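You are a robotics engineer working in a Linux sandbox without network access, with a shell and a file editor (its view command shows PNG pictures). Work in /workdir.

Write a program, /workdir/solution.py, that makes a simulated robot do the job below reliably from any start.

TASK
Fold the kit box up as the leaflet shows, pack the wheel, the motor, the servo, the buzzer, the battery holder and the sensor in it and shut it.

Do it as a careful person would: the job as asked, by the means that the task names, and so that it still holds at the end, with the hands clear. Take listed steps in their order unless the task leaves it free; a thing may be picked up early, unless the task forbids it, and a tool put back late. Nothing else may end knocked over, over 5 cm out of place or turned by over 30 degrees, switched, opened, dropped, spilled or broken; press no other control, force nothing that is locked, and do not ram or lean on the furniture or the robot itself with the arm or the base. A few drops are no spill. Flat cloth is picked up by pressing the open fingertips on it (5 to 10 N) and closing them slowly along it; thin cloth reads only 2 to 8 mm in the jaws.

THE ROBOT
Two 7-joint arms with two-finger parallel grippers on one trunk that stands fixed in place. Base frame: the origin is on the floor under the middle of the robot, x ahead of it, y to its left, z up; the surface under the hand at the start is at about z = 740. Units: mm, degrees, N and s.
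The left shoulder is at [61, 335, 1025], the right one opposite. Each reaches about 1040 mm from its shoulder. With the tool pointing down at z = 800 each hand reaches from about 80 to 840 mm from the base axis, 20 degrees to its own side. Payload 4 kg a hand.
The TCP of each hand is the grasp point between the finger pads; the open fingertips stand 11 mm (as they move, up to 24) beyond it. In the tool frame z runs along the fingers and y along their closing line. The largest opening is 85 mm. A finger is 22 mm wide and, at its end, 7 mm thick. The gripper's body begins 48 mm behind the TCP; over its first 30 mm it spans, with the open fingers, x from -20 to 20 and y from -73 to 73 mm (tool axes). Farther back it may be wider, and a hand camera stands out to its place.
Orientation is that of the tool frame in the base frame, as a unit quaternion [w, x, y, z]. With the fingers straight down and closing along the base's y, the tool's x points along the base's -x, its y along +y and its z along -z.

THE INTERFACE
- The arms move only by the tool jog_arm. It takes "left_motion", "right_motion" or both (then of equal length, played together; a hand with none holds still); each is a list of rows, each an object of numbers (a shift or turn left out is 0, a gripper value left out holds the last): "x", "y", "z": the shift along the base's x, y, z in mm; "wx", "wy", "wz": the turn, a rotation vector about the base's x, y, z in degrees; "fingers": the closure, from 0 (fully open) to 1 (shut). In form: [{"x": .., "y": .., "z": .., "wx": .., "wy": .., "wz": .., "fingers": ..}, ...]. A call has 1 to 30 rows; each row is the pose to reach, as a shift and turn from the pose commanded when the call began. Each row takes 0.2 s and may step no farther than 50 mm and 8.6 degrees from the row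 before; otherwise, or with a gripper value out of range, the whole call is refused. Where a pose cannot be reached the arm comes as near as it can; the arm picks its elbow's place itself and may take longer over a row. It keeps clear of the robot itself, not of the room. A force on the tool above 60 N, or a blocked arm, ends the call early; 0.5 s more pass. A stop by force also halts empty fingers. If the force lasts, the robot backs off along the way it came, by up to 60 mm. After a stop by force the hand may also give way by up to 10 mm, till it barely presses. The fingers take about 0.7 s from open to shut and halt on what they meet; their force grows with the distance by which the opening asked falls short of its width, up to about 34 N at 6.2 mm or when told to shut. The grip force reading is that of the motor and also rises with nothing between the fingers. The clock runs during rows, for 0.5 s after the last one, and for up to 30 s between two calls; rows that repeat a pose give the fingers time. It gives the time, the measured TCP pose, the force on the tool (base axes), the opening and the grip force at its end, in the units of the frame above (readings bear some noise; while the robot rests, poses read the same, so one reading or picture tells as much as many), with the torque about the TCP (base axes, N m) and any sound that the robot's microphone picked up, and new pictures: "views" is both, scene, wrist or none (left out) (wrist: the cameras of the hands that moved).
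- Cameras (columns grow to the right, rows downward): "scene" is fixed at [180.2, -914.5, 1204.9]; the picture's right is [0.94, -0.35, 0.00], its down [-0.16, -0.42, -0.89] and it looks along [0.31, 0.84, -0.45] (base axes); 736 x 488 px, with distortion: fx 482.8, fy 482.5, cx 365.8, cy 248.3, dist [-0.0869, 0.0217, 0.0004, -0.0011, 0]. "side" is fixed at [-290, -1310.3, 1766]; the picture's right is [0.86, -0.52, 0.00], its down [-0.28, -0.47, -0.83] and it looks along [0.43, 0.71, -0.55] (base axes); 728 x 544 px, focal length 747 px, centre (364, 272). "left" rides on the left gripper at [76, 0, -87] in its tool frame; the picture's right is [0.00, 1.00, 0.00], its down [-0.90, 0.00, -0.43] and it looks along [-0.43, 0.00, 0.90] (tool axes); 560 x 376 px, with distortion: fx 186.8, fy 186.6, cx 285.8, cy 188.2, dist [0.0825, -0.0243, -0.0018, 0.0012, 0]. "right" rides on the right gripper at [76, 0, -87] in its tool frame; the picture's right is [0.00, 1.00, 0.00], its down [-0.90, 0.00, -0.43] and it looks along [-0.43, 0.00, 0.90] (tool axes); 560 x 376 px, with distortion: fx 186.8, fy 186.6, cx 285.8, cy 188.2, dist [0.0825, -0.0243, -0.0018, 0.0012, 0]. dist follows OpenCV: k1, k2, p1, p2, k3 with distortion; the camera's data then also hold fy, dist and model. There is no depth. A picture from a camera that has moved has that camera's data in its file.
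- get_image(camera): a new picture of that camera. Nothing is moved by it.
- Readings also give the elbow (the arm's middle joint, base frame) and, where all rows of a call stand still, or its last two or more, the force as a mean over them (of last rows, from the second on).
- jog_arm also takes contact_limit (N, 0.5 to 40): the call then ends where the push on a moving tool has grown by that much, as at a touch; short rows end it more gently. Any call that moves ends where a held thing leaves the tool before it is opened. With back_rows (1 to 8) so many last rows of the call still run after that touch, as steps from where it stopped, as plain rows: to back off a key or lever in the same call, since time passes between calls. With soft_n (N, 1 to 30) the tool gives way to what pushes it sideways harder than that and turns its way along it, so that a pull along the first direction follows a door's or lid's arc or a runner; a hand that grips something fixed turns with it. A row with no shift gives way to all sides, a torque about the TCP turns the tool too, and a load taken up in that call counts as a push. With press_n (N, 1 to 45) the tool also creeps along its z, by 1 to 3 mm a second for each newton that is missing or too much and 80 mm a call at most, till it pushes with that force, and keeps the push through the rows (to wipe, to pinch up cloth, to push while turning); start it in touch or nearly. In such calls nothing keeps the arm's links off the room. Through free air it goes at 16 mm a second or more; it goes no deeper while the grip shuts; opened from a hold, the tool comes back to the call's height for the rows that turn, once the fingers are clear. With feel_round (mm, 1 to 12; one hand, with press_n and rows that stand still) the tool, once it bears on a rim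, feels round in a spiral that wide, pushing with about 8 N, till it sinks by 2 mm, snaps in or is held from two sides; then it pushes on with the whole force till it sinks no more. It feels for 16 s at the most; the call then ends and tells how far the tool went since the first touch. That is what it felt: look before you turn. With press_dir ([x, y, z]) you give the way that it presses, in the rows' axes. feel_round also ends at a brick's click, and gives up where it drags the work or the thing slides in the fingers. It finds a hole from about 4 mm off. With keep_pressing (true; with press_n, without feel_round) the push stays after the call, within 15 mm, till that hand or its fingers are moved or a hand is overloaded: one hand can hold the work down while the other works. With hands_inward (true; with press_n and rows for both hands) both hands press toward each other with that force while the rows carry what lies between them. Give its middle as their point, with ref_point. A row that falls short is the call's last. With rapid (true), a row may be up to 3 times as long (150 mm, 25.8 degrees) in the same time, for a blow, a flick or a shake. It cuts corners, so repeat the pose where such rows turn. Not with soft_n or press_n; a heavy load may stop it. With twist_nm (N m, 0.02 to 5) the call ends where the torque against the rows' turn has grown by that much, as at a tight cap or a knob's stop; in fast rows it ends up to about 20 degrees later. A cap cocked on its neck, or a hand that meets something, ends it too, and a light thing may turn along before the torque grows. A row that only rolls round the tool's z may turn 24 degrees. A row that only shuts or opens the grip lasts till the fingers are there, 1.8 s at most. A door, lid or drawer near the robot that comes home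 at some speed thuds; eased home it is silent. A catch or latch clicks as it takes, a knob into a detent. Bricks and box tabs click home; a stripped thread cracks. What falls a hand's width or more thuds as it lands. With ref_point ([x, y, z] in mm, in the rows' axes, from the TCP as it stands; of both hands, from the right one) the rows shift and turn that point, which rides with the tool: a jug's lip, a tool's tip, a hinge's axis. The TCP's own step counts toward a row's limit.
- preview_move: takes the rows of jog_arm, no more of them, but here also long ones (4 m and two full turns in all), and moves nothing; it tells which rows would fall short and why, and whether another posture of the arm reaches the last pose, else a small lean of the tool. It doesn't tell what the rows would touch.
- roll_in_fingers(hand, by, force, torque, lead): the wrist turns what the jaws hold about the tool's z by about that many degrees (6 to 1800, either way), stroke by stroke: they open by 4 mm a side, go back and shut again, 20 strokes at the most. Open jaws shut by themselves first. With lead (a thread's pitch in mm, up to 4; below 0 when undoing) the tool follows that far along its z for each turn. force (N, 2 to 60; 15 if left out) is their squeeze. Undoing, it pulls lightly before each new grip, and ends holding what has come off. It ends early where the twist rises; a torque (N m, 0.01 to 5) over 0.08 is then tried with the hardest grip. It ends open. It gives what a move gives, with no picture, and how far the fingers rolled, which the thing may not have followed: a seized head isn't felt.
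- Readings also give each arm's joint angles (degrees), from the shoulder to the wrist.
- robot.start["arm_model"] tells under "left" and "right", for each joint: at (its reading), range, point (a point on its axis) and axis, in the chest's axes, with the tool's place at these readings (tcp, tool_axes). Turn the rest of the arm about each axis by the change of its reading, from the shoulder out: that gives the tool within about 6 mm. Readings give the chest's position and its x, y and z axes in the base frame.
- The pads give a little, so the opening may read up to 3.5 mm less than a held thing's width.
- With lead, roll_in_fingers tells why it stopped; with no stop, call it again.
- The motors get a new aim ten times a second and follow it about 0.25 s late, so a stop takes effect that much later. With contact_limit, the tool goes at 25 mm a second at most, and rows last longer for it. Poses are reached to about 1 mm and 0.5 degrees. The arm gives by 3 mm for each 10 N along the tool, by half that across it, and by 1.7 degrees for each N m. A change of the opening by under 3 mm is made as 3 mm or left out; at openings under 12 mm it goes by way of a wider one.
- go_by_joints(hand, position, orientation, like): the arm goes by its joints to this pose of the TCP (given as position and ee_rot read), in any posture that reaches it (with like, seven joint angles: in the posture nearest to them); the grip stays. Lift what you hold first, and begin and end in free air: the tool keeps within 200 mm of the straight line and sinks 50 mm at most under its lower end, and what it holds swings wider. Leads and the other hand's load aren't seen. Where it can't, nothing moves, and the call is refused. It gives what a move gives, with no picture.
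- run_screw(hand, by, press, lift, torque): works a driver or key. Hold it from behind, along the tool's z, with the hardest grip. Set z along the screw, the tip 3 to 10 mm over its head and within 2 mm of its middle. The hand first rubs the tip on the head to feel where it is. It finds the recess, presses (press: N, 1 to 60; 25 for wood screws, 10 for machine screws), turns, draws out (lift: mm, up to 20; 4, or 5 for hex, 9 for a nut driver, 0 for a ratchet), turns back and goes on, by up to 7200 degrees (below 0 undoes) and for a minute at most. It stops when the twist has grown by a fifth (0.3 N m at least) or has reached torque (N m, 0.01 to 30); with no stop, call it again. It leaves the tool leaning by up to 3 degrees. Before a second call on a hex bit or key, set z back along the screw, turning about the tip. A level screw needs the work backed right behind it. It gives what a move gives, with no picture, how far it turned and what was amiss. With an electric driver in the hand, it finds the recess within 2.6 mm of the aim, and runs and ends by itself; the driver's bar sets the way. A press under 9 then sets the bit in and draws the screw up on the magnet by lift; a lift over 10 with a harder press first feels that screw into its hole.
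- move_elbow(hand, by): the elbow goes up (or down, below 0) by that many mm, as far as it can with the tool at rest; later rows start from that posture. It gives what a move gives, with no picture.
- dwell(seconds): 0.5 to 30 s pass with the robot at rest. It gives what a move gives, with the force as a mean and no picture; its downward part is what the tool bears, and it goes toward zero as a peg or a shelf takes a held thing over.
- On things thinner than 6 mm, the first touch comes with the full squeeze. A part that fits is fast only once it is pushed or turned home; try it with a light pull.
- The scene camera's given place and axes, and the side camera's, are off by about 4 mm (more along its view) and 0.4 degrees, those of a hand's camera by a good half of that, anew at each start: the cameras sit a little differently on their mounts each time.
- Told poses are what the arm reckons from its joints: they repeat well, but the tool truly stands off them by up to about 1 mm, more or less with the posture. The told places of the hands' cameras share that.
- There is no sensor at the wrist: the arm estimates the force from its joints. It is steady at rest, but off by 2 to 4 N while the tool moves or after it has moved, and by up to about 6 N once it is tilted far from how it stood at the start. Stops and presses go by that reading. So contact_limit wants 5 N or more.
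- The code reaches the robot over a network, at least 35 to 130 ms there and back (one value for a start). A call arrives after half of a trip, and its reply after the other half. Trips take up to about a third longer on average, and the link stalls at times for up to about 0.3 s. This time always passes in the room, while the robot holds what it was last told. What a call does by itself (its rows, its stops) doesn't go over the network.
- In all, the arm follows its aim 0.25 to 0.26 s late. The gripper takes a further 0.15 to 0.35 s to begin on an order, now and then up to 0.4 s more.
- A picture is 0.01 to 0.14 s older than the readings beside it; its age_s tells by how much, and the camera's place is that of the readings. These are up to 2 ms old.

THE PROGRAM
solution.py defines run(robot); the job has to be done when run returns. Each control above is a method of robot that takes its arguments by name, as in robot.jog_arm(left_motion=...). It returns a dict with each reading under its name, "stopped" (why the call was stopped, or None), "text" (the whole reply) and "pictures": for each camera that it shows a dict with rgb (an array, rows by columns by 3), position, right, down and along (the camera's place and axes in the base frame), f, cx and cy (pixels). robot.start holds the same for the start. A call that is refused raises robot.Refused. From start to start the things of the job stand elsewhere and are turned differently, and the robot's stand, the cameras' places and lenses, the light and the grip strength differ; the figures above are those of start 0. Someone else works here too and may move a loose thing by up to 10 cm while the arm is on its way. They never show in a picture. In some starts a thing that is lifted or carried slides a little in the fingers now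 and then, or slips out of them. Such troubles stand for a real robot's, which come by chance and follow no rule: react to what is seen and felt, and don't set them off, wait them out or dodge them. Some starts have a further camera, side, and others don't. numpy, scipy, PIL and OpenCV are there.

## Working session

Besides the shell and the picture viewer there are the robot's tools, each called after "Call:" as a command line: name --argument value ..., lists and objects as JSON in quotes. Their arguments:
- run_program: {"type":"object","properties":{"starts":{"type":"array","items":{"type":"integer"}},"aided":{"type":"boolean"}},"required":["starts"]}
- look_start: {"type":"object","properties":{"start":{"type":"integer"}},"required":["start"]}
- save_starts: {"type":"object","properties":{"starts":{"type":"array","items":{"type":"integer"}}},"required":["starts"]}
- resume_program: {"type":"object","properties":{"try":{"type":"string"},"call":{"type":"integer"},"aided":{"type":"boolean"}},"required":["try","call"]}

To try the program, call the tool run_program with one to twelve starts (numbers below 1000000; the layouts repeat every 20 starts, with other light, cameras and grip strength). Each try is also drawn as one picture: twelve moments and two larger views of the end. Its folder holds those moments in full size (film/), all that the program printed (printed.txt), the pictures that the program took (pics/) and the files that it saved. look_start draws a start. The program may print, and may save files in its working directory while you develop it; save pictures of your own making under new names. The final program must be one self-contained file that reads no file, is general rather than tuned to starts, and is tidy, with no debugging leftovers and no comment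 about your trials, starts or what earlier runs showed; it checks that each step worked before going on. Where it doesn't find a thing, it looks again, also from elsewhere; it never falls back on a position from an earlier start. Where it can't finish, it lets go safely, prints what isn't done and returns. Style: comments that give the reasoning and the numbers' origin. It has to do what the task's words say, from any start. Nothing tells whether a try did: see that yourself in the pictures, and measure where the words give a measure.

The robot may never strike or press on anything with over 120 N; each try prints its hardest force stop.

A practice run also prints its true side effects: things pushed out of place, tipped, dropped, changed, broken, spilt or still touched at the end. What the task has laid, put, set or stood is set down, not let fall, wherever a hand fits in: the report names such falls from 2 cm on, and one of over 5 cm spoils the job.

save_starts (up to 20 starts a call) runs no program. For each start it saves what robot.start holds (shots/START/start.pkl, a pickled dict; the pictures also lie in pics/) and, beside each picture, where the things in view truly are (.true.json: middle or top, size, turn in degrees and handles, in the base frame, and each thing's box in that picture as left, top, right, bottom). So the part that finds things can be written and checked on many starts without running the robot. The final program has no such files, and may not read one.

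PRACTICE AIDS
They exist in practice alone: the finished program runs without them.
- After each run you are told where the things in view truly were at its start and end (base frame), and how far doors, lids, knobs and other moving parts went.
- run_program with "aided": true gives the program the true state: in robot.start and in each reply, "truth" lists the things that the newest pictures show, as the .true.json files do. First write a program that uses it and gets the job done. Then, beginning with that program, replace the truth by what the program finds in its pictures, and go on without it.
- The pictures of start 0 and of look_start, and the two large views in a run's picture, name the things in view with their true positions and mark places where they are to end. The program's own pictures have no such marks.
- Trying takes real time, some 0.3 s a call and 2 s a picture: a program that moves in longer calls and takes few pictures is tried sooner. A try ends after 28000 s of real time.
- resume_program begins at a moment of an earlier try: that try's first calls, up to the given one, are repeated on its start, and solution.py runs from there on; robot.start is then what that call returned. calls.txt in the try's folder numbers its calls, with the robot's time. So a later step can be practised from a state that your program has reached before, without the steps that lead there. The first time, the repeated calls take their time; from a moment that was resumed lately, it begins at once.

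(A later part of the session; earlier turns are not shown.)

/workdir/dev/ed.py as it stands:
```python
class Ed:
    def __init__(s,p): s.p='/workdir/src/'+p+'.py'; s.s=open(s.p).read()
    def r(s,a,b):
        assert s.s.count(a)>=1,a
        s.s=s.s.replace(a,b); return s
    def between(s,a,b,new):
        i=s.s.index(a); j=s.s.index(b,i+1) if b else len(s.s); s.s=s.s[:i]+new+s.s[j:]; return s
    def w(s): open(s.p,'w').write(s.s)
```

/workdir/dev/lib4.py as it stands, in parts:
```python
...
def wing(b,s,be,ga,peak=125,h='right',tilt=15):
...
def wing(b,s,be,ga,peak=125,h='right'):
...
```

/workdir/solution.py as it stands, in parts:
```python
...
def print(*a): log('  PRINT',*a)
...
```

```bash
            self.expect({"x": self.box["x"] + shift})
            self.arms.lift("left", 70)

    def wing_room(self):
        """Where the right hand reaches both wings without folding its elbow to the end."""
        return min(self.first_x + 65, 455), -195

    def shift_box(self):
        """Takes the box by its locked front wall and slides it to where the wings are turned."""
        self.release()
        grip = tips(vec(0, FLOOR_Y - TOP / 2, 25), down(0))
        self.travel("left", grip.opened(50).raised(80))
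        self.move("left", grip.opened(50))
        self.move("left", grip)
        self.expect(dict(zip(("x", "y", "yaw"), (*self.wing_room(), 0))))
        self.move("left", grip, step=15, twist=2)
        self.move("left", grip.opened(40))
        self.move("left", grip.opened(40).raised(80))

    # ---- holding the box while the other hand works

    def release(self):
        for side in list(self.arms.holding):
            self.arms.let_go(side, 100)
            self.go_aside(side)

    def pin(self, side, pose, force):
        """Has this hand take over, and press the box down at this pose."""
        self.release()
        self.locate(side)
        self.travel(side, pose.raised(90))
        self.move(side, pose.raised(8))
        self.arms.hold(side, force)
        if self.arms.pose(side).position[2] < pose.on(self.box).position[2] - 15:
            raise Mishap("the holding fingers have slipped off")

    def hold_floor(self, side, pose):
        """35 N give the friction to bear the 15 N or so that bend a crease."""
        if side not in self.arms.holding:
            self.pin(side, pose, 35)
            self.locate("left" if side == "right" else "right")

    def hold_front(self, tilt, force):
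        """Pins the locked front wall with the open left fingers, leaning away from the lid.

        Its top is only 7 mm wide.  Set a little askew, one of the fingers is sure to land on it.
        """
        axes = turn(EZ, 3.5) @ down(90, -tilt)
        self.pin("left", tips(vec(0, 90, 56), axes, OPEN, x=PAD), force)

    # ---- lifting an edge off the table

    def feel_edge(self, side, rake, edge):
        """Corrects the box's place by a touch on an edge, which is surer than the cameras' 3 mm."""
        touch = rake.at(edge - 4, LOW, other=(edge - 4 + STAGGER, LOW))
        self.move(side, rake.at(edge + 5, LOW, other=(edge + 5 + STAGGER, LOW)), touch, step=5)
        out = self.box.axes @ rake.out
        short = (self.arms.pose(side).position - touch.on(self.box).position) @ out
        # Set askew, the finger meets the edge 1 mm before its middle gets there.
        if short > 1.5:
            x, y, _ = self.box.origin + (short - 5) * out
            self.expect({"x": x, "y": y})

    def get_under(self, side, rake, edge, squeeze, rise):
        """Gets both fingertips below an edge that lies flat on the table.

        One finger presses against the edge and lifts it by friction, the other takes it over
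        lower down, and the first then follows.
        """
        near, far = edge - squeeze, edge - squeeze + STAGGER
        self.move(side, *(rake.at(edge + 6, z, other=(edge + 6 + STAGGER, z)) for z in (90, 8)))
        self.feel_edge(side, rake, edge)
        self.move(side, rake.at(near, LOW, other=(far, LOW)), step=5)
        self.move(side, rake.at(near, rise, other=(far, LOW)),
                  *(rake.at(*first, other=(near, LOW))
                    for first in ((near, rise), (far, rise), (far, LOW), (near, LOW))), step=2.7)

    # ---- the leaflet's steps 2 and 3: sides and ears

    def fold_side(self, s):
        self.hold_floor(*HOLD_AT_FRONT)
        if s < 0:
            self.draw_out()
            self.hold_floor(*HOLD_AT_FRONT)
        self.travel("right", tips(vec(s * 150, -20, 130), down(0), OPEN))
        self.raise_side(s)
        self.crease_side(s)

    def raise_side(self, s):
        """Carries the side's edge up and just past square, so that it stays off the table."""
        # The holding hand leans 4 N against the push to come.
        self.arms.ease("left", -4 * s * self.box.axes[:, 0])
        rake = Rake(vec(s * FLOOR_X, -20, 0), s * EX, EY, camera_out=s > 0)

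        def carrying(angle, below, beyond):
            return rake.at(SIDE * cos(angle) + HALF * sin(angle) - beyond,
                           HALF + SIDE * sin(angle) - HALF * cos(angle) - below)
        self.get_under("right", rake, SIDE, 7, 9)
        self.move("right", *(carrying(*row) for row in (
            (15, 7, 7), (25, 8, 6), (35, 8, 5), (50, 11, 3), (70, 12, 2), (100, 14, 2))), step=6)
        self.move("right", rake.at(SIDE + 3, 22))

    def crease_side(self, s):
        """Pushes the side over, 10 mm below its edge, with shut fingers that fit into the box."""
        rake = Rake(vec(s * FLOOR_X, -35, 0), s * EX, EY, camera_out=s > 0, gap=0)
        # The arm is softer where it reaches far, and so is asked for more there.
        peak, radius = 155 if s < 0 else 163, SIDE - 10

        def arc(angle):
            return rake.at(radius * cos(angle) + HALF * sin(angle),
                           HALF + radius * sin(angle) - HALF * cos(angle))
        # The finger climbs with the edge: pushed level, a side under 45 degrees would jam on it.
        self.move("right", rake.at(SIDE + 3, 22), rake.at(50, 14), rake.at(29, 33), rake.at(17, 39),
                  *map(arc, np.linspace(90, peak, 7)), step=12)
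        self.arms.wait(SET_TIME + 1)
        self.move("right", *map(arc, np.linspace(peak - 15, 80, 5)), rake.at(radius, 35),
                  rake.at(SIDE, 100), step=25)
        # Pressed on the flat ends of the blank meanwhile, the ears are left bent outward.
        self.expect({("ear", s, -1): -12, ("ear", s, 1): -12})

    def turn_ear_in(self, s, e, peak=148):
        """Grips an ear near its end, 46 mm from the hinge, and swings it in like a door."""
        def grip(angle, gap):
            way = vec(-s * sin(angle), e * cos(angle), 0)
            azimuth = 90 * e + s * e * angle + (180 if s > 0 else 0)
            return tips(vec(s * 97, e * 88, 22) + 46 * way, down(azimuth), gap)
        side, now = "left" if e > 0 else "right", self.box["ear", s, e]
        self.hold_floor(*(HOLD_AT_BACK if e > 0 else HOLD_AT_FRONT))
        self.travel(side, grip(now, 50).raised(80))
        self.move(side, grip(now, 50))
        self.move(side, grip(now, 0))
        self.move(side, *(grip(angle, 0) for angle in np.linspace(now, peak, 9)))
        self.arms.wait(SET_TIME)
        rest = rest_angle(peak)
        self.move(side, *(grip(angle, 0) for angle in np.linspace(peak, rest, 4)))
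        self.move(side, grip(rest, 25))
        self.move(side, grip(rest, 25).raised(90))

    # ---- steps 4 to 6: the front wall and its roll

    def raise_front(self):
        """Lifts the front strip by its edge, and then presses its wall against the ears."""
        self.hold_floor(*HOLD_AT_BACK)
        rake = Rake(vec(0, 0, 0), EY, EX)
        self.travel("left", rake.at(FRONT_EDGE + 7, 110))
        self.get_under("left", rake, FRONT_EDGE, 5, 12)
        # Leaning, the fingers carry the edge with a light push; a hard one would buckle the strip.
        self.move("left", *(rake.under(FLOOR_Y, FRONT_EDGE, *row) for row in (
            (10, 15, 12, 4), (16, 25, 14, 3), (25, 25, 16, 3), (40, 25, 18, 3), (55, 25, 20, 3))),
            rake.at(110, 62, 25), rake.at(97, 42, 25), rake.at(92, 40, 25), step=8)
        self.arms.wait(SET_TIME)
        self.move("left", rake.at(150, 40, 25), rake.at(190, 70, 25), rake.at(190, 130, 25),
                  step=20)

    def crease_roll(self):
        """Grips the inner wall up to the wall top and bends both over, away from the ears."""
        def grip(front, bend, gap, way=0):
            # The fingertips, 24.2 mm beyond the TCP, then end half way across the wall top.
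            inner = front + bend
            return Pose(on_front(front, inner, inner, 20.7 + way), down(0, inner - 90), gap)
        self.hold_floor(*HOLD_AT_BACK)
        self.travel("left", grip(50, 0, 42, 90))
        self.move("left", grip(50, 0, 42))
        self.move("left", grip(50, 0, 0))
        self.move("left", *(grip(front, bend, 0) for front, bend in (
            (48, 15), (45, 30), (40, 50), (30, 75), (20, 95), (15, 108))), step=10, twist=4)
        self.arms.wait(SET_TIME)
        self.move("left", grip(25, 60, 0), step=10, twist=4)
        self.move("left", grip(25, 60, 34))
        self.move("left", grip(25, 60, 34, 80))

    def roll_front(self):
        """Pushes the wall upright, rolls the inner wall over the ears and pinches it home."""
        def push(front, bend, way, tilt, top, into):
            # The finger's back thickens from 7 to 13 mm; its most forward corner does the pushing.
            inner, y = front + bend, forward(180 - tilt)
            corners = (0 * y, 7 * y, 13 * y - 6 * np.cross(EX, y))
            lead = max(-corner @ forward(inner - 90) for corner in corners)
            return on_front(front, front + top, inner, way, HALF + lead - into)

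        def leaning(point):
            return jaws(point - 50 * forward(135), point)

        def pinch(gap, z):
            return jaws(vec(0, FLOOR_Y + HALF, z), vec(0, FLOOR_Y + HALF - gap, z))
        self.hold_floor(*HOLD_AT_BACK)
        self.travel("left", leaning(vec(0, 190, 130)))
        self.move("left", leaning(vec(0, 185, 60)))
        self.move("left", *(leaning(push(front, bend, 35, 45, bend - 6, 1)) for front, bend in (
            (30, 64), (45, 68), (60, 74), (72, 82), (80, 90))), step=8)
        # One finger now backs the wall while the other takes the inner wall down.
        self.move("left", *(jaws(vec(0, 93.5, z), push(90, bend, 36, 0, 90, 2)) for bend, z in (
            (100, 36), (112, 30), (125, 30), (140, 30))), twist=4)
        # Repeated rows give the fingers time, so that they close by degrees as they go deeper.
        self.move("left", *[pinch(30, 25)] * 2, step=4)
        for gap, z in ((40, 10), (40, 5), (24, 5), (18, 5)):
            self.move("left", *[pinch(gap, z)] * 3)
        self.move("left", *[pinch(10, 5).opened(0)] * 6)
        # Wall, ear and inner wall are 9 mm of card; more means that something is caught.
        rolled = self.arms.gap("left") < 12
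        self.move("left", pinch(10, 5).opened(34))
        self.move("left", pinch(10, 75).opened(34))
        if rolled:
            self.press_tabs_home()

    def press_tabs_home(self):
        """Presses on the wall's top, in the middle and else over each tab, till both have clicked.

        Aiming 12 mm below the top gives about 35 N.
        """
        for x in (0, -45, 45):
            if self.arms.clicks < 2:
                self.move("left", tips(vec(x, 86, 75), down(0)))
                self.move("left", *[tips(vec(x, 86, z), down(0))
                                    for z in (56, 53, 50, 47, 44) for _ in range(5)])
                self.move("left", tips(vec(x, 86, 75), down(0)))

    def front_locked(self):
        """Locked, the roll has known angles, and it draws the sides square by their ears."""
        self.arms.lift("left", 40)
        views = [self.view_from("left", 0, 150, 170, 0)]
        locked = {"front": 89.5, "top": 94, "inner": 85}
        if self.arms.clicks >= 2:
            self.expect({hinge: 90 for s in (-1, 1) for hinge in family(("side", s))})
        if not (self.folded(views, locked, 20) and self.arms.clicks >= 2):
            return False
        self.expect(locked)
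        return True

    # ---- steps 7 and 8: back wall, wings and flap

    def raise_back(self):
        """Stands the back wall up and creases the lid's hinge by bending it over the box."""
        rake = Rake(vec(0, 0, 0), -EY, EX)
        at_end = partial(rake.under, FLOOR_Y, BACK_EDGE - 0.5)

        def on_back(lid, way, lean):
            _, y, z = on_lid(90, lid, way, -HALF)
            return rake.at(-y, z, lean)
        self.hold_front(35, 30)
        self.look([self.view_from("right", 0, -220, 170, 90)])
        self.travel("right", rake.at(BACK_EDGE + 7, 110))
        self.get_under("right", rake, BACK_EDGE, 5, 12)
        self.move("right", *(at_end(*row) for row in (
            (3, 5, 10, 4), (6, 15, 11, 3), (10, 25, 13, 2), (20, 25, 15, 1), (35, 25, 18, 0),
            (50, 20, 20, 0), (65, 15, 22, 0), (80, 10, 22, 0))), step=12)
        # At 58 degrees the flap is still clear of the holding hand.
        over = [on_back(*row) for row in ((0, 190, 10), (15, 185, 20), (30, 165, 28),
                                          (45, 140, 28), (58, 125, 25))]
        self.move("right", *over, step=15)
        self.arms.wait(SET_TIME)
        self.move("right", *over[-2::-1], *(at_end(angle, 10, 22, 0) for angle in (80, 70, 60)),
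                  at_end(60, 10, -40, -30), step=35)
        self.arms.lift("right", 50)

    def lid_stands(self):
        """Both hinges spring back, and the lid's weight takes a few degrees more."""
        return self.folded([self.view_from("right", 0, -210, 300, 90)], {"back": 44, "lid": 27}, 20)

    def fold_wing(self, s):
        self.hold_floor(*HOLD_SPREAD)
        if self.box["wing", s] < 45:
            self.turn_wing(s)
            self.look([self.overview("right")], ("wing", s))
        self.pinch_wing(s)

    def wing_frame(self, s):
        """A wing's hinge at the lid's foot, with the ways outward, inward and up the lid."""
        back, lid = self.box["back"], self.box["lid"]
        return on_lid(back, lid, 0) + s * 92 * EX, s * EX, inward(back + lid), outward(back + lid)

    def turn_wing(self, s, peak=125):
        """Grips a wing from above and turns it in, as far as the hand clears the lid."""
        foot, out, inside, up = self.wing_frame(s)
        tilt = 0 if s > 0 else 8

        def grip(angle, gap, way=0):
            # 29 mm out and 131 mm up, the pads lie wholly on the wing and the palm clears the flap.
            radial = cos(angle) * out + sin(angle) * inside
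            z = -(cos(tilt) * up + sin(tilt) * radial)
            x = s * (cos(tilt) * radial - sin(tilt) * up)
            return Pose(foot + 29 * radial + (131 + way) * up - tip_depth(0) * z,
                        axes_from(np.cross(z, x), z), gap)
        self.travel("right", grip(0, OPEN, 90))
        self.move("right", grip(0, OPEN))
        self.move("right", grip(0, 0))
        self.move("right", *(grip(angle, 0) for angle in np.linspace(0, peak, 6)), step=15)
        self.arms.wait(SET_TIME)
        rest = rest_angle(peak)
        self.move("right", grip(100, 0), grip(rest, 0))
        self.move("right", grip(rest, 25))
        self.move("right", grip(rest, 25, 100))
        # The hand's body has pressed the flap back a little meanwhile.
        self.expect({("wing", s): 70, "flap": -10})

    def pinch_wing(self, s, peak=160):
        """Squeezes a wing against the lid, so that it rests square and will enter the box."""
        foot, out, inside, up = self.wing_frame(s)

        def astride(p, q, clear, way=131):
            """One fingertip p out from the hinge and q off the lid, the other `clear` behind it."""
            # The farther in the fingers are, the more they lean, to keep the palm off the flap.
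            lean = np.interp(p, [-35, 26], [26, 10])
            z, x = -(cos(lean) * up + sin(lean) * out), cos(lean) * out - sin(lean) * up
            gap = q + HALF + clear
            return tips(foot + p * out + (q - gap / 2) * inside + way * up,
                        axes_from(np.cross(z, -x), z), gap, x=PAD)

        def squeezed(angle):
            return astride(36 * cos(angle) + HALF * sin(angle),
                           36 * sin(angle) - HALF * cos(angle), 0)
        # The springy lid is seen to about 7 mm: the outer finger passes its edge well clear of it.
        self.travel("right", astride(30, 25, 20, 225))
        self.move("right", astride(30, 25, 20))
        for pose in (astride(-10, 25, 20), astride(-13, 25, 10), astride(-17, 25, 0), squeezed(145),
                     squeezed(peak)):
            self.move("right", pose, step=10)
        self.arms.wait(SET_TIME)
        self.move("right", squeezed(128), astride(-5, 32, 5), astride(22, 32, 12),
                  astride(22, 32, 12, 230), step=20)

    def wing_is_square(self, s):
        """A wing that spreads by more than 6 degrees would come down on the side's top."""
        return (self.folded([self.overview("right")], {("wing", s): 91}, 20)
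                and self.box["wing", s] > 84)

    def turn_flap(self):
        """Grips the flap and bends it in, lowering the lid so that the hand stays upright."""
        def grip(back, lid, flap, gap, way=0):
            angle = back + lid + flap
            return Pose(on_lid(back, lid, LID) + (42 + way) * outward(angle),
                        down(0, 90 - angle), gap)
        self.hold_front(35, 30)
        self.locate("right")
        now = self.box["back"], self.box["lid"], max(self.box["flap"], 0)
        self.travel("right", grip(*now, OPEN, 60))
        self.move("right", grip(*now, OPEN, -5))
        self.move("right", grip(*now, 0))
        self.move("right", grip(35, 28, 30, 0), grip(22, 26, 70, 0), grip(10, 22, 106, 0),
                  step=20, twist=6)
        self.arms.wait(SET_TIME)
        self.move("right", grip(25, 26, 80, 0), grip(44, 28, 60, 0), step=20, twist=5)
        self.arms.wait(2)
        self.move("right", grip(30, 28, 60, 0))
        self.move("right", grip(30, 28, 60, 51))
        self.move("right", grip(30, 28, 60, 51, 70))
        # Having been lowered, the lid now lies well back and leaves the box open from above.
        self.expect({"back": 16, "lid": 25})

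    # ---- step 9: the lid

    def shut_lid(self):
        self.travel("right", behind_lid(240))
        if self.box["back"] < 70:
            self.swing_lid_over()
        else:
            # An earlier try has left the lid over the box.
            self.travel("left", tucking(125, 170))
            self.move("right", astride_lid(66).shifted(vec(0, -30, 80)),
                      astride_lid(66).shifted(vec(0, -15, 0)))
        for _ in range(TRIES):
            self.tuck_flap()
            if self.press_lid():
                break
        self.move("right", astride_lid(88, 66).shifted(vec(0, -4, 6)),
                  astride_lid(88, 66).shifted(vec(0, -30, 80)))

    def swing_lid_over(self):
        """Pushes lid and back wall up from behind, and ends with a finger on each."""
        def finger(point, slope, gap=0.0, corner=(0, 0)):
            """The leading finger's corner (out from its pad, back from its tip) at a point."""
            axes = axes_from(-inward(slope), -outward(slope))
            return tips(point, axes, gap, y=-gap / 2 - corner[0]).backed(-corner[1])

        def under_edge(angle, slope, deep):
            # With its hinge bent by 25 degrees, the lid ends 220 mm from the back wall's foot.
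            return finger(vec(0, -FLOOR_Y, HALF) + 220 * outward(angle), slope, 0, (13, deep))

        def push(back, lid, way, slope, gap=0.0):
            meet = back + lid - slope
            corner = max(((0, 0), (7, 0), (13, 6)),
                         key=lambda c: c[0] * cos(meet) - c[1] * sin(meet))
            return finger(on_lid(back, lid, way, -HALF), slope, gap, corner)
        self.hold_front(48, 25)
        self.move("right", behind_lid(30), under_edge(10, 60, 15))
        self.move("right", *(under_edge(angle, slope, 18) for angle, slope in (
            (25, 60), (40, 60), (55, 60), (70, 58), (85, 55))),
            push(60, 38, 120, 52), push(62, 36, 45, 50), step=20)
        # Pushed near its hinge, the lid takes the back wall upright before it bends over.
        for row in ((75, 32, 45, 52), (90, 30, 45, 58), (90, 42, 50, 62), (90, 50, 55, 66, 40),
                    (90, 62, 60, 68, 80)):
            self.move("right", push(*row), step=10)
        self.move("right", astride_lid(66), step=10)
        self.arms.let_go("left", 0)
        self.move("left", tucking(125, 80))

    def tuck_flap(self):
        """Holds the flap bent 15 degrees past square while the lid brings its edge into the box.

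        Bent just square, the edge would come down on the wall's top.
        """
        self.move("left", tucking(125, 125))
        self.move("right", astride_lid(72), step=10)
        self.move("left", tucking(100, 103), tucking(68, 92), step=6)
        for y, z, lid in ((71, 77, 84), (76, 75, 88)):
            self.arms.move({"left": [tucking(y, z).on(self.box)],
                            "right": [astride_lid(lid).on(self.box)]}, step=3)
        self.move("left", tucking(115, 95))
        self.move("right", astride_lid(88, 66), step=3)

    def press_lid(self):
        """Presses the lid home; that takes about 3 N, so a stop at 14 N means a caught flap."""
        def on_top(z):
            return tips(vec(0, 72, z), down(90, -25), OPEN, x=PAD)
        self.move("left", tucking(115, 115), on_top(110))
        home = self.arms.feel_down("left", on_top(54).on(self.box), 14) < 6
        self.arms.wait(1)
        self.move("left", on_top(130))
        return home

    def is_shut(self):
        """A lid that stands up hides the far side's top edge, one that lies back the back wall's.

        A shut box shows nearly all of both; a quarter is allowed for shade.
        """
        self.travel("right", behind_lid(240))
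        view = self.view_from("left", -90, -20, 170, 90)
        self.expect({"back": 88, "lid": 92, "flap": 87})
        shut, *_ = fit_box(self.box, [view], self.mounts, {"x": 5, "y": 5, "yaw": 2})
        if all(outline_found(shut, view, self.mounts["left"], panels) > 0.75
               for panels in ([("side", 1)], ["back", "lid"])):
            return True
        self.box = max((self.box.changed({"back": back, "lid": lid})
                        for back in range(16, 89, 4) for lid in range(24, 85, 4)),
                       key=lambda box: likeness(box, [view], self.mounts, reach=2))
        if self.look([view]) < FAIR_FIT:
            raise GiveUp("the lid isn't shut, and how it stands can't be made out")
        return False


EOF
python3 - <<'P'
import sys; sys.path.insert(0,'dev')
from ed import Ed
Ed('b_box').r('''HALF = 1.5  # half the card's thickness; the hinges lie at this height
WALL = 53.5  # a wall's height between its hinges
LID = 172.0  # the lid's depth between its hinges
''','''# These sizes, and those of the cutting pattern, are measured on rectified pictures of the blank.
HALF = 1.5  # half the card's thickness; the hinges lie at this height
FLOOR_X, FLOOR_Y = 96.5, 91.5  # from the floor's middle to its hinges
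SIDE = 52.5  # from a side's hinge to its free edge
WALL, TOP, LID = 53.5, 6.5, 172.0  # between the hinges of a wall, the wall top and the lid
FRONT_EDGE, BACK_EDGE = 203.0, 361.0  # from the floor's middle to the flat blank's ends
''').r('''    """Each panel's parent, a point on its hinge, its way out from there and its flat outline.

    The sizes are measured on rectified pictures of the flat blank.
    """
''','''    """Each panel's parent, a point on its hinge, its way out from there and its flat outline.

    In the panels' names, s is 1 on the far side and -1 on the near one, e is 1 at the front end
    and -1 at the back.
    """
''').w()
Ed('c_see').r('''            weight = np.where(kinds == OVERLAP, 0.25, 1) / (1 + ((miss + slope @ step) / scale) ** 2) ** 2
''','''            weight = (np.where(kinds == OVERLAP, 0.25, 1)
                      / (1 + ((miss + slope @ step) / scale) ** 2) ** 2)
''').r('''        by_kind = [(at(brown''','''        # Each is scaled by the contrast that such an edge has in ordinary light.
        by_kind = [(at(brown''').w()
Ed('e_arm').r('''"""A move was refused, or ended by a force; with the hands freed, the step may be tried again."""''','''"""A move was refused or ended by a force; with freed hands, the step may be tried again."""''').r('''            miss = np.r_[(pose.position - position) / 300, np.radians(to_rotvec(pose.axes @ tool.T))]
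''','''            miss = np.r_[(pose.position - position) / 300,
                         np.radians(to_rotvec(pose.axes @ tool.T))]
''').r('''        """Plays a list of poses for each hand in `paths`; returns why it stopped, or None."""
''','''        """Plays a list of poses for each hand in `paths`; returns why it stopped, or None.

        A row takes 0.2 s, so `step` and `twist` set the speed; the robot allows 50 and 8.6.
        """
''').r('''        spring = 0.6 * self.holding.pop(side)
''','''        spring = 0.6 * self.holding.pop(side)  # how far the arm has given, at 0.6 mm a newton
''').w()
Ed('f_pack').r('''"""How far convex shapes, set at each place, keep from convex obstacles; below 0 they overlap."""''','''"""How far convex shapes, set at each place, keep from convex obstacles; below 0 they meet."""''').r('''        return [self.box.local(seen.outline) for other, seen in self.seen.items() if other is not part]
''','''        return [self.box.local(seen.outline)
                for other, seen in self.seen.items() if other is not part]
''').r('''            return min(room_a, room_b, 15) - 0.02 * abs(a[6] - b[6]) - 100 * (abs(a[6] - b[6]) > 150)
''','''            wrist = abs(a[6] - b[6])
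            return min(room_a, room_b, 15) - 0.02 * wrist - 100 * (wrist > 150)
''').r('''            best = max(((pose(seen.place, seen.ground, seen.yaw + grip + first, lean, roll),
                         pose(self.box.placed(x, y), FLOOR, self.box["yaw"] + yaw + second, lean, 0))
''','''            best = max(((pose(seen.place, seen.ground, seen.yaw + grip + first, lean, roll),
                         pose(goal, FLOOR, self.box["yaw"] + yaw + second, lean, 0))
''').r('''        x, y, yaw = self.free_place(part, grip)
''','''        x, y, yaw = self.free_place(part, grip)
        goal = self.box.placed(x, y)
''').r("self.behind_lid(240)","behind_lid(240)").between('    def strayed(','    def pack(','''    def fell_in(self, part):
        """A part that fell into the box is to be set down properly, if the fingers reach it."""
        return part not in self.felt and max(self.grip_room(part, grip) for grip in part.grips) > 0

''').r("self.strayed(part)","self.fell_in(part)").r('''        above = 75 if (abs(self.box.local(before.place)) < 170).all() else 55
''','''        # Near the box the fingertips have to pass over its 57 mm walls.
        above = 75 if (abs(self.box.local(before.place)) < 170).all() else 55
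''').r('''        """Carries a part low up to the box, lifts it over the wall and sets it down."""
''','''        """Carries a part low up to the box, lifts it over the wall and sets it down.

        Returns whether it has stayed in the fingers all the way.
        """
''').r('''        over = put.raised(68)
''','''        over = put.raised(68)  # 14 mm above the walls, as a part may sag in the fingers
''').r('''            if not arms.holds_part("left"):
                return
        short = arms.feel_down("left", put.raised(-4), 6)
        if not arms.holds_part("left"):
            return
''','''            if not arms.holds_part("left"):
                return False
        short = arms.feel_down("left", put.raised(-4), 6)
        if not arms.holds_part("left"):
            return False
''').r('''        arms.move({"left": [free.raised(20), free.raised(80)]}, step=20)
''','''        arms.move({"left": [free.raised(20), free.raised(80)]}, step=20)
        return True
''').r('''                self.put_in(part, put)
                self.arms.lift''','''                if not self.put_in(part, put):
                    print(f"The {part.name} has slipped out of the fingers.")
                self.arms.lift''').r('''        if self.arms.holding:
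            self.travel("right", behind''','''        if self.arms.holding:
            # The folding is over: both hands make way.
            self.travel("right", behind''').r('''        arms.move({"left": [wide.raised(above)]})
        balked''','''        print(f"The grip on the {part.name} has failed.")
        arms.move({"left": [wide.raised(above)]})
        balked''').r('''        if part not in self.seen or np.linalg.norm(self.seen[part].place - before.place) > 20:
            return None
''','''        if part not in self.seen or np.linalg.norm(self.seen[part].place - before.place) > 20:
            print(f"The {part.name} isn't where it was seen.")
            return None
''').w()
Ed('g_run').r('''            yield f"packing the {part.name}", partial(self.pack, part), partial(self.lies_packed, part)
        yield "keeping all six parts in", self.pack_strays, lambda: all(map(self.lies_packed, PARTS))
''','''            yield (f"packing the {part.name}", partial(self.pack, part),
                   partial(self.lies_packed, part))
        yield ("keeping all six parts in", self.pack_strays,
               lambda: all(map(self.lies_packed, PARTS)))
''').r("self.arms.view(\"left\")]) > 0.5)","self.arms.view(\"left\")]) > TRUE_FIT)").r('''        """Yields each step's name, what does it, and what tells whether it has worked."""
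''','''        """Yields each step's name, what does it, and what tells whether it has worked.

        The angles looked for are those to which the creases spring back.
        """
''').r("    def do(self, action, check):","    def do(self, name, action, check):").r('''                # The next try takes''','''                print(f"Not yet right: {name}.")
                # The next try takes''').r('''    for index, (name, action, check) in enumerate(steps):
        try:
            job.do(action, check)
        except GiveUp as reason:
            job.free_hands()
            print(f"Stopped at {name}: {reason}.")
''','''    for index, (name, action, check) in enumerate(steps):
        try:
            job.do(name, action, check)
        except GiveUp as reason:
            job.free_hands()
            print(f"Stopped at {name}: {reason}.")
''').r('''            print("Not done:", "; ".join(name for name, *_ in steps[index:]))''','''            print("Not done:", "; ".join(step[0] for step in steps[index:]))''').w()
s=open('dev/dbg.py').read().replace("partial(j.do,a,checked(c))","partial(j.do,n,a,checked(c))"); open('dev/dbg.py','w').write(s)
P
awk 'length>100 {print FILENAME":"FNR": "length}' src/*; tail -c 200 src/g_run.py | cat -A | tail -4; head -4 src/g_run.py; grep -n "behind_lid\|ear_pose" src/* | cut -c1-120
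```

```text
            print(f"Stopped at {name}: {reason}.")$
            print("Not done:", "; ".join(step[0] for step in steps[index:]))$
            return$
    print("The box is folded, packed and shut.")$
# ---------------------------------------------------------------------------- the job


class Job(Packer):
src/f_fold.py:41:def behind_lid(z):
src/f_fold.py:602:        self.travel("right", behind_lid(240))
src/f_fold.py:634:        self.move("right", behind_lid(30), under_edge(10, 60, 15))
src/f_fold.py:675:        self.travel("right", behind_lid(240))
src/f_pack.py:204:            self.travel("right", behind_lid(240))
```

```bash
cd /workdir; python3 - <<'P'
import sys; sys.path.insert(0,'dev')
from ed import Ed
Ed('f_fold').r('''                # its middle; the left elbow needs y below -140 to stay off the room's wall.
''','''                # its middle; the left arm has room to work with that middle below y = -140.
''').r("Aiming 12 mm below the top gives about 35 N.","Aiming 12 mm below the top gives about 40 N.").r("# 29 mm out and 131 mm up, the pads lie wholly on the wing and the palm clears the flap.","# 29 mm out and 131 mm up the lid, the pads lie wholly on the wing.").r("# The arm is softer where it reaches far, and so is asked for more there.","# The arm gives more on the far side, and so is asked for more there.").w()
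P
cat runs/*/log.txt | grep STOP | sed -E 's/^ *STOP [0-9]+ //; s/[0-9]+(\.[0-9]+)?/N/g' | cut -c1-100 | sort | uniq -c | sort -rn | head -20;  cat runs/*/log.txt | grep REFUSED | sed -E 's/^ *REFUSED [0-9]+ //; s/[0-9]+(\.[0-9]+)?/N/g' | cut -c1-150 | sort | uniq -c | sort -rn | head
```

```text
    224 stopped in row N (left hand): the force on the tool changed by as much as was asked; the commanded p
    156 stopped in row N (right hand): the held thing left the tool; the commanded pose is now the measured 
     94 stopped in row N (left hand): the held thing left the tool; the commanded pose is now the measured o
     12   STOP stopped in row N (right hand): the held thing left the tool; the commanded pose is now the
     10   STOP stopped in row N (left hand): the held thing left the tool; the commanded pose is now the 
      6   STOP stopped in row N (right hand): the force on the tool passed its limit at N N (the readin
      5 stopped in row N (left hand): the arm was blocked (upper arm on something outside); the commanded po
      4 stopped in row N (left hand): the force on the tool passed its limit at N N (the readings are from a
      2   STOP stopped in row N (right hand): the force on the tool passed its limit at N N (the reading
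      2   STOP stopped in row N (left hand): the force on the tool passed its limit at N N (the readings
      1 stopped in row N (left hand): the arm was blocked; the commanded pose is now the measured one
      1   STOP stopped in row N (right hand): the arm was blocked (hand on the other arm); the commanded 
      1   STOP stopped in row N (left hand): the arm was blocked; the commanded pose is now the measured 
      1   STOP stopped in row N (left hand): the arm was blocked (upper arm on something outside); the c
      1 jog_arm row N steps farther than a row can; nothing moved
```

```bash
cd /workdir; ./mk src/[a-z]_*.py; wc -l solution.py; python3 -c "
import solution as s, builtins, dis, types
# every global name used by any function must exist
def walk(c):
    yield c
    for k in c.co_consts:
        if isinstance(k,types.CodeType): yield from walk(k)
top=compile(open('solution.py').read(),'s','exec'); bad=set()
for c in walk(top):
    for i in dis.get_instructions(c):
        if i.opname=='LOAD_GLOBAL' and not hasattr(s,i.argval) and not hasattr(builtins,i.argval): bad.add(i.argval)
print('missing',bad)
import re
src=open('solution.py').read()
print([n for n in set(re.findall(r'self\.(\w+)\(',src)) if 'def '+n not in src])
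"
```

```text
1841 solution.py
missing set()
[]
```

Call:
run_program --starts '[26,27,29,30,31,32,33,34,35,36,37,38]'

```text
start 26: the program ran to its end; ended at 1166 s after 514 calls; force stops 0; side effects: none; picture: runs/083_start26/film.png
truly, at the start (base frame, mm): kit box middle [454.0, -112.0, 741.0], turned -158.0 degrees; wheel middle [541.0, 137.0, 758.0], turned 157.0 degrees; kit box inside top [454.0, -113.0, 743.0], turned -158.0 degrees; motor middle [575.0, 222.0, 760.0], turned -111.0 degrees; servo middle [503.0, 254.0, 759.0], turned -116.0 degrees; buzzer middle [464.0, 171.0, 758.0], turned -118.0 degrees; battery holder middle [614.0, 310.0, 758.0], turned -115.0 degrees; sensor middle [540.0, 342.0, 758.0], turned -110.0 degrees; kit box front wall middle [410.0, -2.0, 741.0], turned to -0.0 degrees (shut 90.0, open 0.0); kit box wall top middle [398.0, 26.0, 741.0], turned to -0.0 degrees (shut 90.0, open 0.0); kit box left side middle [568.0, -66.0, 741.0], turned to 0.0 degrees (shut 90.0, open 0.0); kit box left front ear middle [524.0, 43.0, 741.0], turned to -0.0 degrees (shut 90.0, open 0.0); kit box inner wall middle [387.0, 53.0, 741.0], turned to -0.0 degrees (shut 90.0, open 0.0); kit box right side middle [339.0, -158.0, 741.0], turned to 0.0 degrees (shut 90.0, open 0.0); kit box right front ear middle [296.0, -48.0, 741.0], turned to -0.0 degrees (shut 90.0, open 0.0); kit box back wall middle [497.0, -222.0, 741.0], turned to -0.0 degrees (shut 90.0, open 0.0)
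truly, at the end (base frame, mm): kit box middle [459.0, -196.0, 741.0], turned -180.0 degrees; wheel middle [405.0, -220.0, 752.0], turned 144.0 degrees; kit box inside top [459.0, -197.0, 743.0], turned -180.0 degrees; motor middle [462.0, -161.0, 754.0], turned -90.0 degrees; servo middle [511.0, -221.0, 753.0], turned -180.0 degrees; buzzer middle [416.0, -149.0, 752.0], turned -92.0 degrees; battery holder middle [459.0, -235.0, 752.0], turned -89.0 degrees; sensor middle [505.0, -152.0, 752.0], turned -90.0 degrees; kit box right lid wing middle [368.0, -200.0, 773.0], turned to 92.1 degrees (shut 90.0, open 0.0); kit box right side middle [362.0, -196.0, 768.0], turned to 89.3 degrees (shut 90.0, open 0.0); kit box lid middle [459.0, -203.0, 794.0], turned to 92.8 degrees (shut 90.0, open 0.0); kit box right back ear middle [392.0, -285.0, 768.0], turned to 89.5 degrees (shut 90.0, open 0.0); kit box right front ear middle [391.0, -108.0, 768.0], turned to 89.6 degrees (shut 90.0, open 0.0); kit box wall top middle [458.0, -107.0, 795.0], turned to 88.8 degrees (shut 90.0, open 0.0); kit box back wall middle [460.0, -288.0, 768.0], turned to 87.7 degrees (shut 90.0, open 0.0); kit box lid flap middle [458.0, -115.0, 771.0], turned to 87.0 degrees (shut 90.0, open 0.0)
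truly, parts that move: kit box front wall turns from 90 (shut) to 0 (open) degrees: -0 at the start, -0 to 90.6 on the way, 89.5 at the end; kit box wall top turns from 90 (shut) to 0 (open) degrees: -0 at the start, -0 to 100.4 on the way, 88.8 at the end; kit box left side turns from 90 (shut) to 0 (open) degrees: 0 at the start, 0 to 150.7 on the way, 89.2 at the end; kit box left front ear turns from 90 (shut) to 0 (open) degrees: -0 at the start, -43.3 to 148.2 on the way, 89.6 at the end; kit box inner wall turns from 90 (shut) to 0 (open) degrees: -0 at the start, -0 to 109.4 on the way, 90.4 at the end; kit box right side turns from 90 (shut) to 0 (open) degrees: 0 at the start, 0 to 146.9 on the way, 89.3 at the end; kit box right front ear turns from 90 (shut) to 0 (open) degrees: -0 at the start, -27.9 to 147.7 on the way, 89.6 at the end; kit box back wall turns from 90 (shut) to 0 (open) degrees: -0 at the start, -0 to 90.5 on the way, 87.7 at the end
The grip on the buzzer has failed.
The buzzer isn't where it was seen.
The box is folded, packed and shut.

start 27: the program ran to its end; ended at 1115 s after 488 calls; force stops 0; side effects: none; picture: runs/083_start27/film.png
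truly, at the start (base frame, mm): kit box middle [488.0, -133.0, 741.0], turned -162.0 degrees; wheel middle [500.0, 175.0, 758.0], turned 168.0 degrees; kit box inside top [489.0, -134.0, 743.0], turned -162.0 degrees; motor middle [517.0, 265.0, 760.0], turned -100.0 degrees; servo middle [440.0, 282.0, 759.0], turned -105.0 degrees; buzzer middle [417.0, 193.0, 758.0], turned -107.0 degrees; battery holder middle [537.0, 360.0, 758.0], turned -104.0 degrees; sensor middle [459.0, 376.0, 758.0], turned -99.0 degrees; kit box right front ear middle [335.0, -60.0, 741.0], turned to -0.0 degrees (shut 90.0, open 0.0); kit box front wall middle [451.0, -20.0, 741.0], turned to -0.0 degrees (shut 90.0, open 0.0); kit box wall top middle [442.0, 8.0, 741.0], turned to -0.0 degrees (shut 90.0, open 0.0); kit box inner wall middle [432.0, 36.0, 741.0], turned to -0.0 degrees (shut 90.0, open 0.0); kit box right side middle [372.0, -172.0, 741.0], turned to 0.0 degrees (shut 90.0, open 0.0); goods board middle [479.0, 282.0, 744.0], turned 168.0 degrees; kit box left front ear middle [568.0, 18.0, 741.0], turned to -0.0 degrees (shut 90.0, open 0.0); kit box right back ear middle [409.0, -283.0, 741.0], turned to 0.0 degrees (shut 90.0, open 0.0)
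truly, at the end (base frame, mm): kit box middle [461.0, -199.0, 741.0], turned 180.0 degrees; wheel middle [407.0, -223.0, 752.0], turned -178.0 degrees; kit box inside top [461.0, -201.0, 743.0], turned 180.0 degrees; motor middle [465.0, -163.0, 754.0], turned -91.0 degrees; servo middle [514.0, -225.0, 753.0], turned -180.0 degrees; buzzer middle [419.0, -153.0, 752.0], turned -88.0 degrees; battery holder middle [461.0, -239.0, 752.0], turned -90.0 degrees; sensor middle [508.0, -157.0, 752.0], turned -90.0 degrees; kit box right lid wing middle [369.0, -203.0, 773.0], turned to 91.8 degrees (shut 90.0, open 0.0); kit box right side middle [364.0, -199.0, 768.0], turned to 89.5 degrees (shut 90.0, open 0.0); kit box lid middle [461.0, -206.0, 794.0], turned to 92.8 degrees (shut 90.0, open 0.0); kit box right back ear middle [393.0, -287.0, 768.0], turned to 89.5 degrees (shut 90.0, open 0.0); kit box right front ear middle [393.0, -110.0, 768.0], turned to 89.6 degrees (shut 90.0, open 0.0); kit box wall top middle [461.0, -110.0, 794.0], turned to 92.5 degrees (shut 90.0, open 0.0); kit box back wall middle [461.0, -292.0, 768.0], turned to 87.6 degrees (shut 90.0, open 0.0); kit box lid flap middle [461.0, -119.0, 771.0], turned to 86.9 degrees (shut 90.0, open 0.0)
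truly, parts that move: kit box right front ear turns from 90 (shut) to 0 (open) degrees: -0 at the start, -31.4 to 148.4 on the way, 89.6 at the end; kit box front wall turns from 90 (shut) to 0 (open) degrees: -0 at the start, -0 to 90.6 on the way, 89.5 at the end; kit box wall top turns from 90 (shut) to 0 (open) degrees: -0 at the start, -0 to 98.4 on the way, 92.5 at the end; kit box inner wall turns from 90 (shut) to 0 (open) degrees: -0 at the start, -0.6 to 108.9 on the way, 86.7 at the end; kit box right side turns from 90 (shut) to 0 (open) degrees: 0 at the start, 0 to 147.7 on the way, 89.5 at the end; kit box left front ear turns from 90 (shut) to 0 (open) degrees: -0 at the start, -44 to 148.2 on the way, 89.6 at the end; kit box right back ear turns from 90 (shut) to 0 (open) degrees: 0 at the start, -31.4 to 148.4 on the way, 89.5 at the end; kit box back wall turns from 90 (shut) to 0 (open) degrees: -0 at the start, -0 to 90.5 on the way, 87.6 at the end
The wheel isn't where it was seen.
The box is folded, packed and shut.

start 29: the program ran to its end; ended at 1169 s after 503 calls; force stops 0; side effects: none; picture: runs/083_start29/film.png
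truly, at the start (base frame, mm): kit box middle [462.0, -133.0, 741.0], turned 175.0 degrees; wheel middle [343.0, 239.0, 758.0], turned 80.0 degrees; kit box inside top [462.0, -135.0, 743.0], turned 175.0 degrees; motor middle [433.0, 225.0, 760.0], turned 172.0 degrees; servo middle [448.0, 303.0, 759.0], turned 167.0 degrees; buzzer middle [358.0, 322.0, 758.0], turned 165.0 degrees; battery holder middle [528.0, 207.0, 758.0], turned 168.0 degrees; sensor middle [543.0, 286.0, 758.0], turned 173.0 degrees; kit box front wall middle [472.0, -15.0, 741.0], turned to -0.0 degrees (shut 90.0, open 0.0); kit box wall top middle [475.0, 14.0, 741.0], turned to -0.0 degrees (shut 90.0, open 0.0); kit box inner wall middle [478.0, 44.0, 741.0], turned to -0.0 degrees (shut 90.0, open 0.0); kit box right front ear middle [350.0, -5.0, 741.0], turned to -0.0 degrees (shut 90.0, open 0.0); kit box right side middle [339.0, -123.0, 741.0], turned to 0.0 degrees (shut 90.0, open 0.0); kit box left front ear middle [595.0, -27.0, 741.0], turned to -0.0 degrees (shut 90.0, open 0.0); kit box left side middle [585.0, -144.0, 741.0], turned to 0.0 degrees (shut 90.0, open 0.0); kit box back wall middle [452.0, -251.0, 741.0], turned to -0.0 degrees (shut 90.0, open 0.0)
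truly, at the end (base frame, mm): kit box middle [460.0, -195.0, 741.0], turned 180.0 degrees; wheel middle [405.0, -218.0, 752.0], turned 36.0 degrees; kit box inside top [460.0, -197.0, 743.0], turned 180.0 degrees; motor middle [464.0, -158.0, 754.0], turned 90.0 degrees; servo middle [513.0, -221.0, 753.0], turned 180.0 degrees; buzzer middle [418.0, -150.0, 752.0], turned 91.0 degrees; battery holder middle [461.0, -235.0, 752.0], turned 90.0 degrees; sensor middle [507.0, -152.0, 752.0], turned 90.0 degrees; kit box right lid wing middle [368.0, -199.0, 773.0], turned to 89.9 degrees (shut 90.0, open 0.0); kit box right side middle [363.0, -195.0, 768.0], turned to 89.4 degrees (shut 90.0, open 0.0); kit box lid middle [460.0, -202.0, 793.0], turned to 93.0 degrees (shut 90.0, open 0.0); kit box right back ear middle [392.0, -283.0, 768.0], turned to 89.5 degrees (shut 90.0, open 0.0); kit box right front ear middle [393.0, -106.0, 768.0], turned to 89.6 degrees (shut 90.0, open 0.0); kit box wall top middle [460.0, -106.0, 794.0], turned to 91.7 degrees (shut 90.0, open 0.0); kit box back wall middle [460.0, -288.0, 768.0], turned to 87.6 degrees (shut 90.0, open 0.0); kit box lid flap middle [460.0, -115.0, 770.0], turned to 86.8 degrees (shut 90.0, open 0.0)
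truly, parts that move: kit box front wall turns from 90 (shut) to 0 (open) degrees: -0 at the start, -0 to 90.5 on the way, 89.5 at the end; kit box wall top turns from 90 (shut) to 0 (open) degrees: -0 at the start, -0 to 97.5 on the way, 91.7 at the end; kit box inner wall turns from 90 (shut) to 0 (open) degrees: -0 at the start, -0.3 to 108.8 on the way, 87.6 at the end; kit box right front ear turns from 90 (shut) to 0 (open) degrees: -0 at the start, -30.9 to 148.2 on the way, 89.6 at the end; kit box right side turns from 90 (shut) to 0 (open) degrees: 0 at the start, 0 to 147.6 on the way, 89.4 at the end; kit box left front ear turns from 90 (shut) to 0 (open) degrees: -0 at the start, -52.1 to 148.5 on the way, 89.6 at the end; kit box left side turns from 90 (shut) to 0 (open) degrees: 0 at the start, 0 to 153.1 on the way, 89.8 at the end; kit box back wall turns from 90 (shut) to 0 (open) degrees: -0 at the start, -0 to 90.5 on the way, 87.6 at the end
The servo has slipped out of the fingers.
The box is folded, packed and shut.

start 30: the program ran to its end; ended at 1093 s after 488 calls; force stops 0; side effects: none; picture: runs/083_start30/film.png
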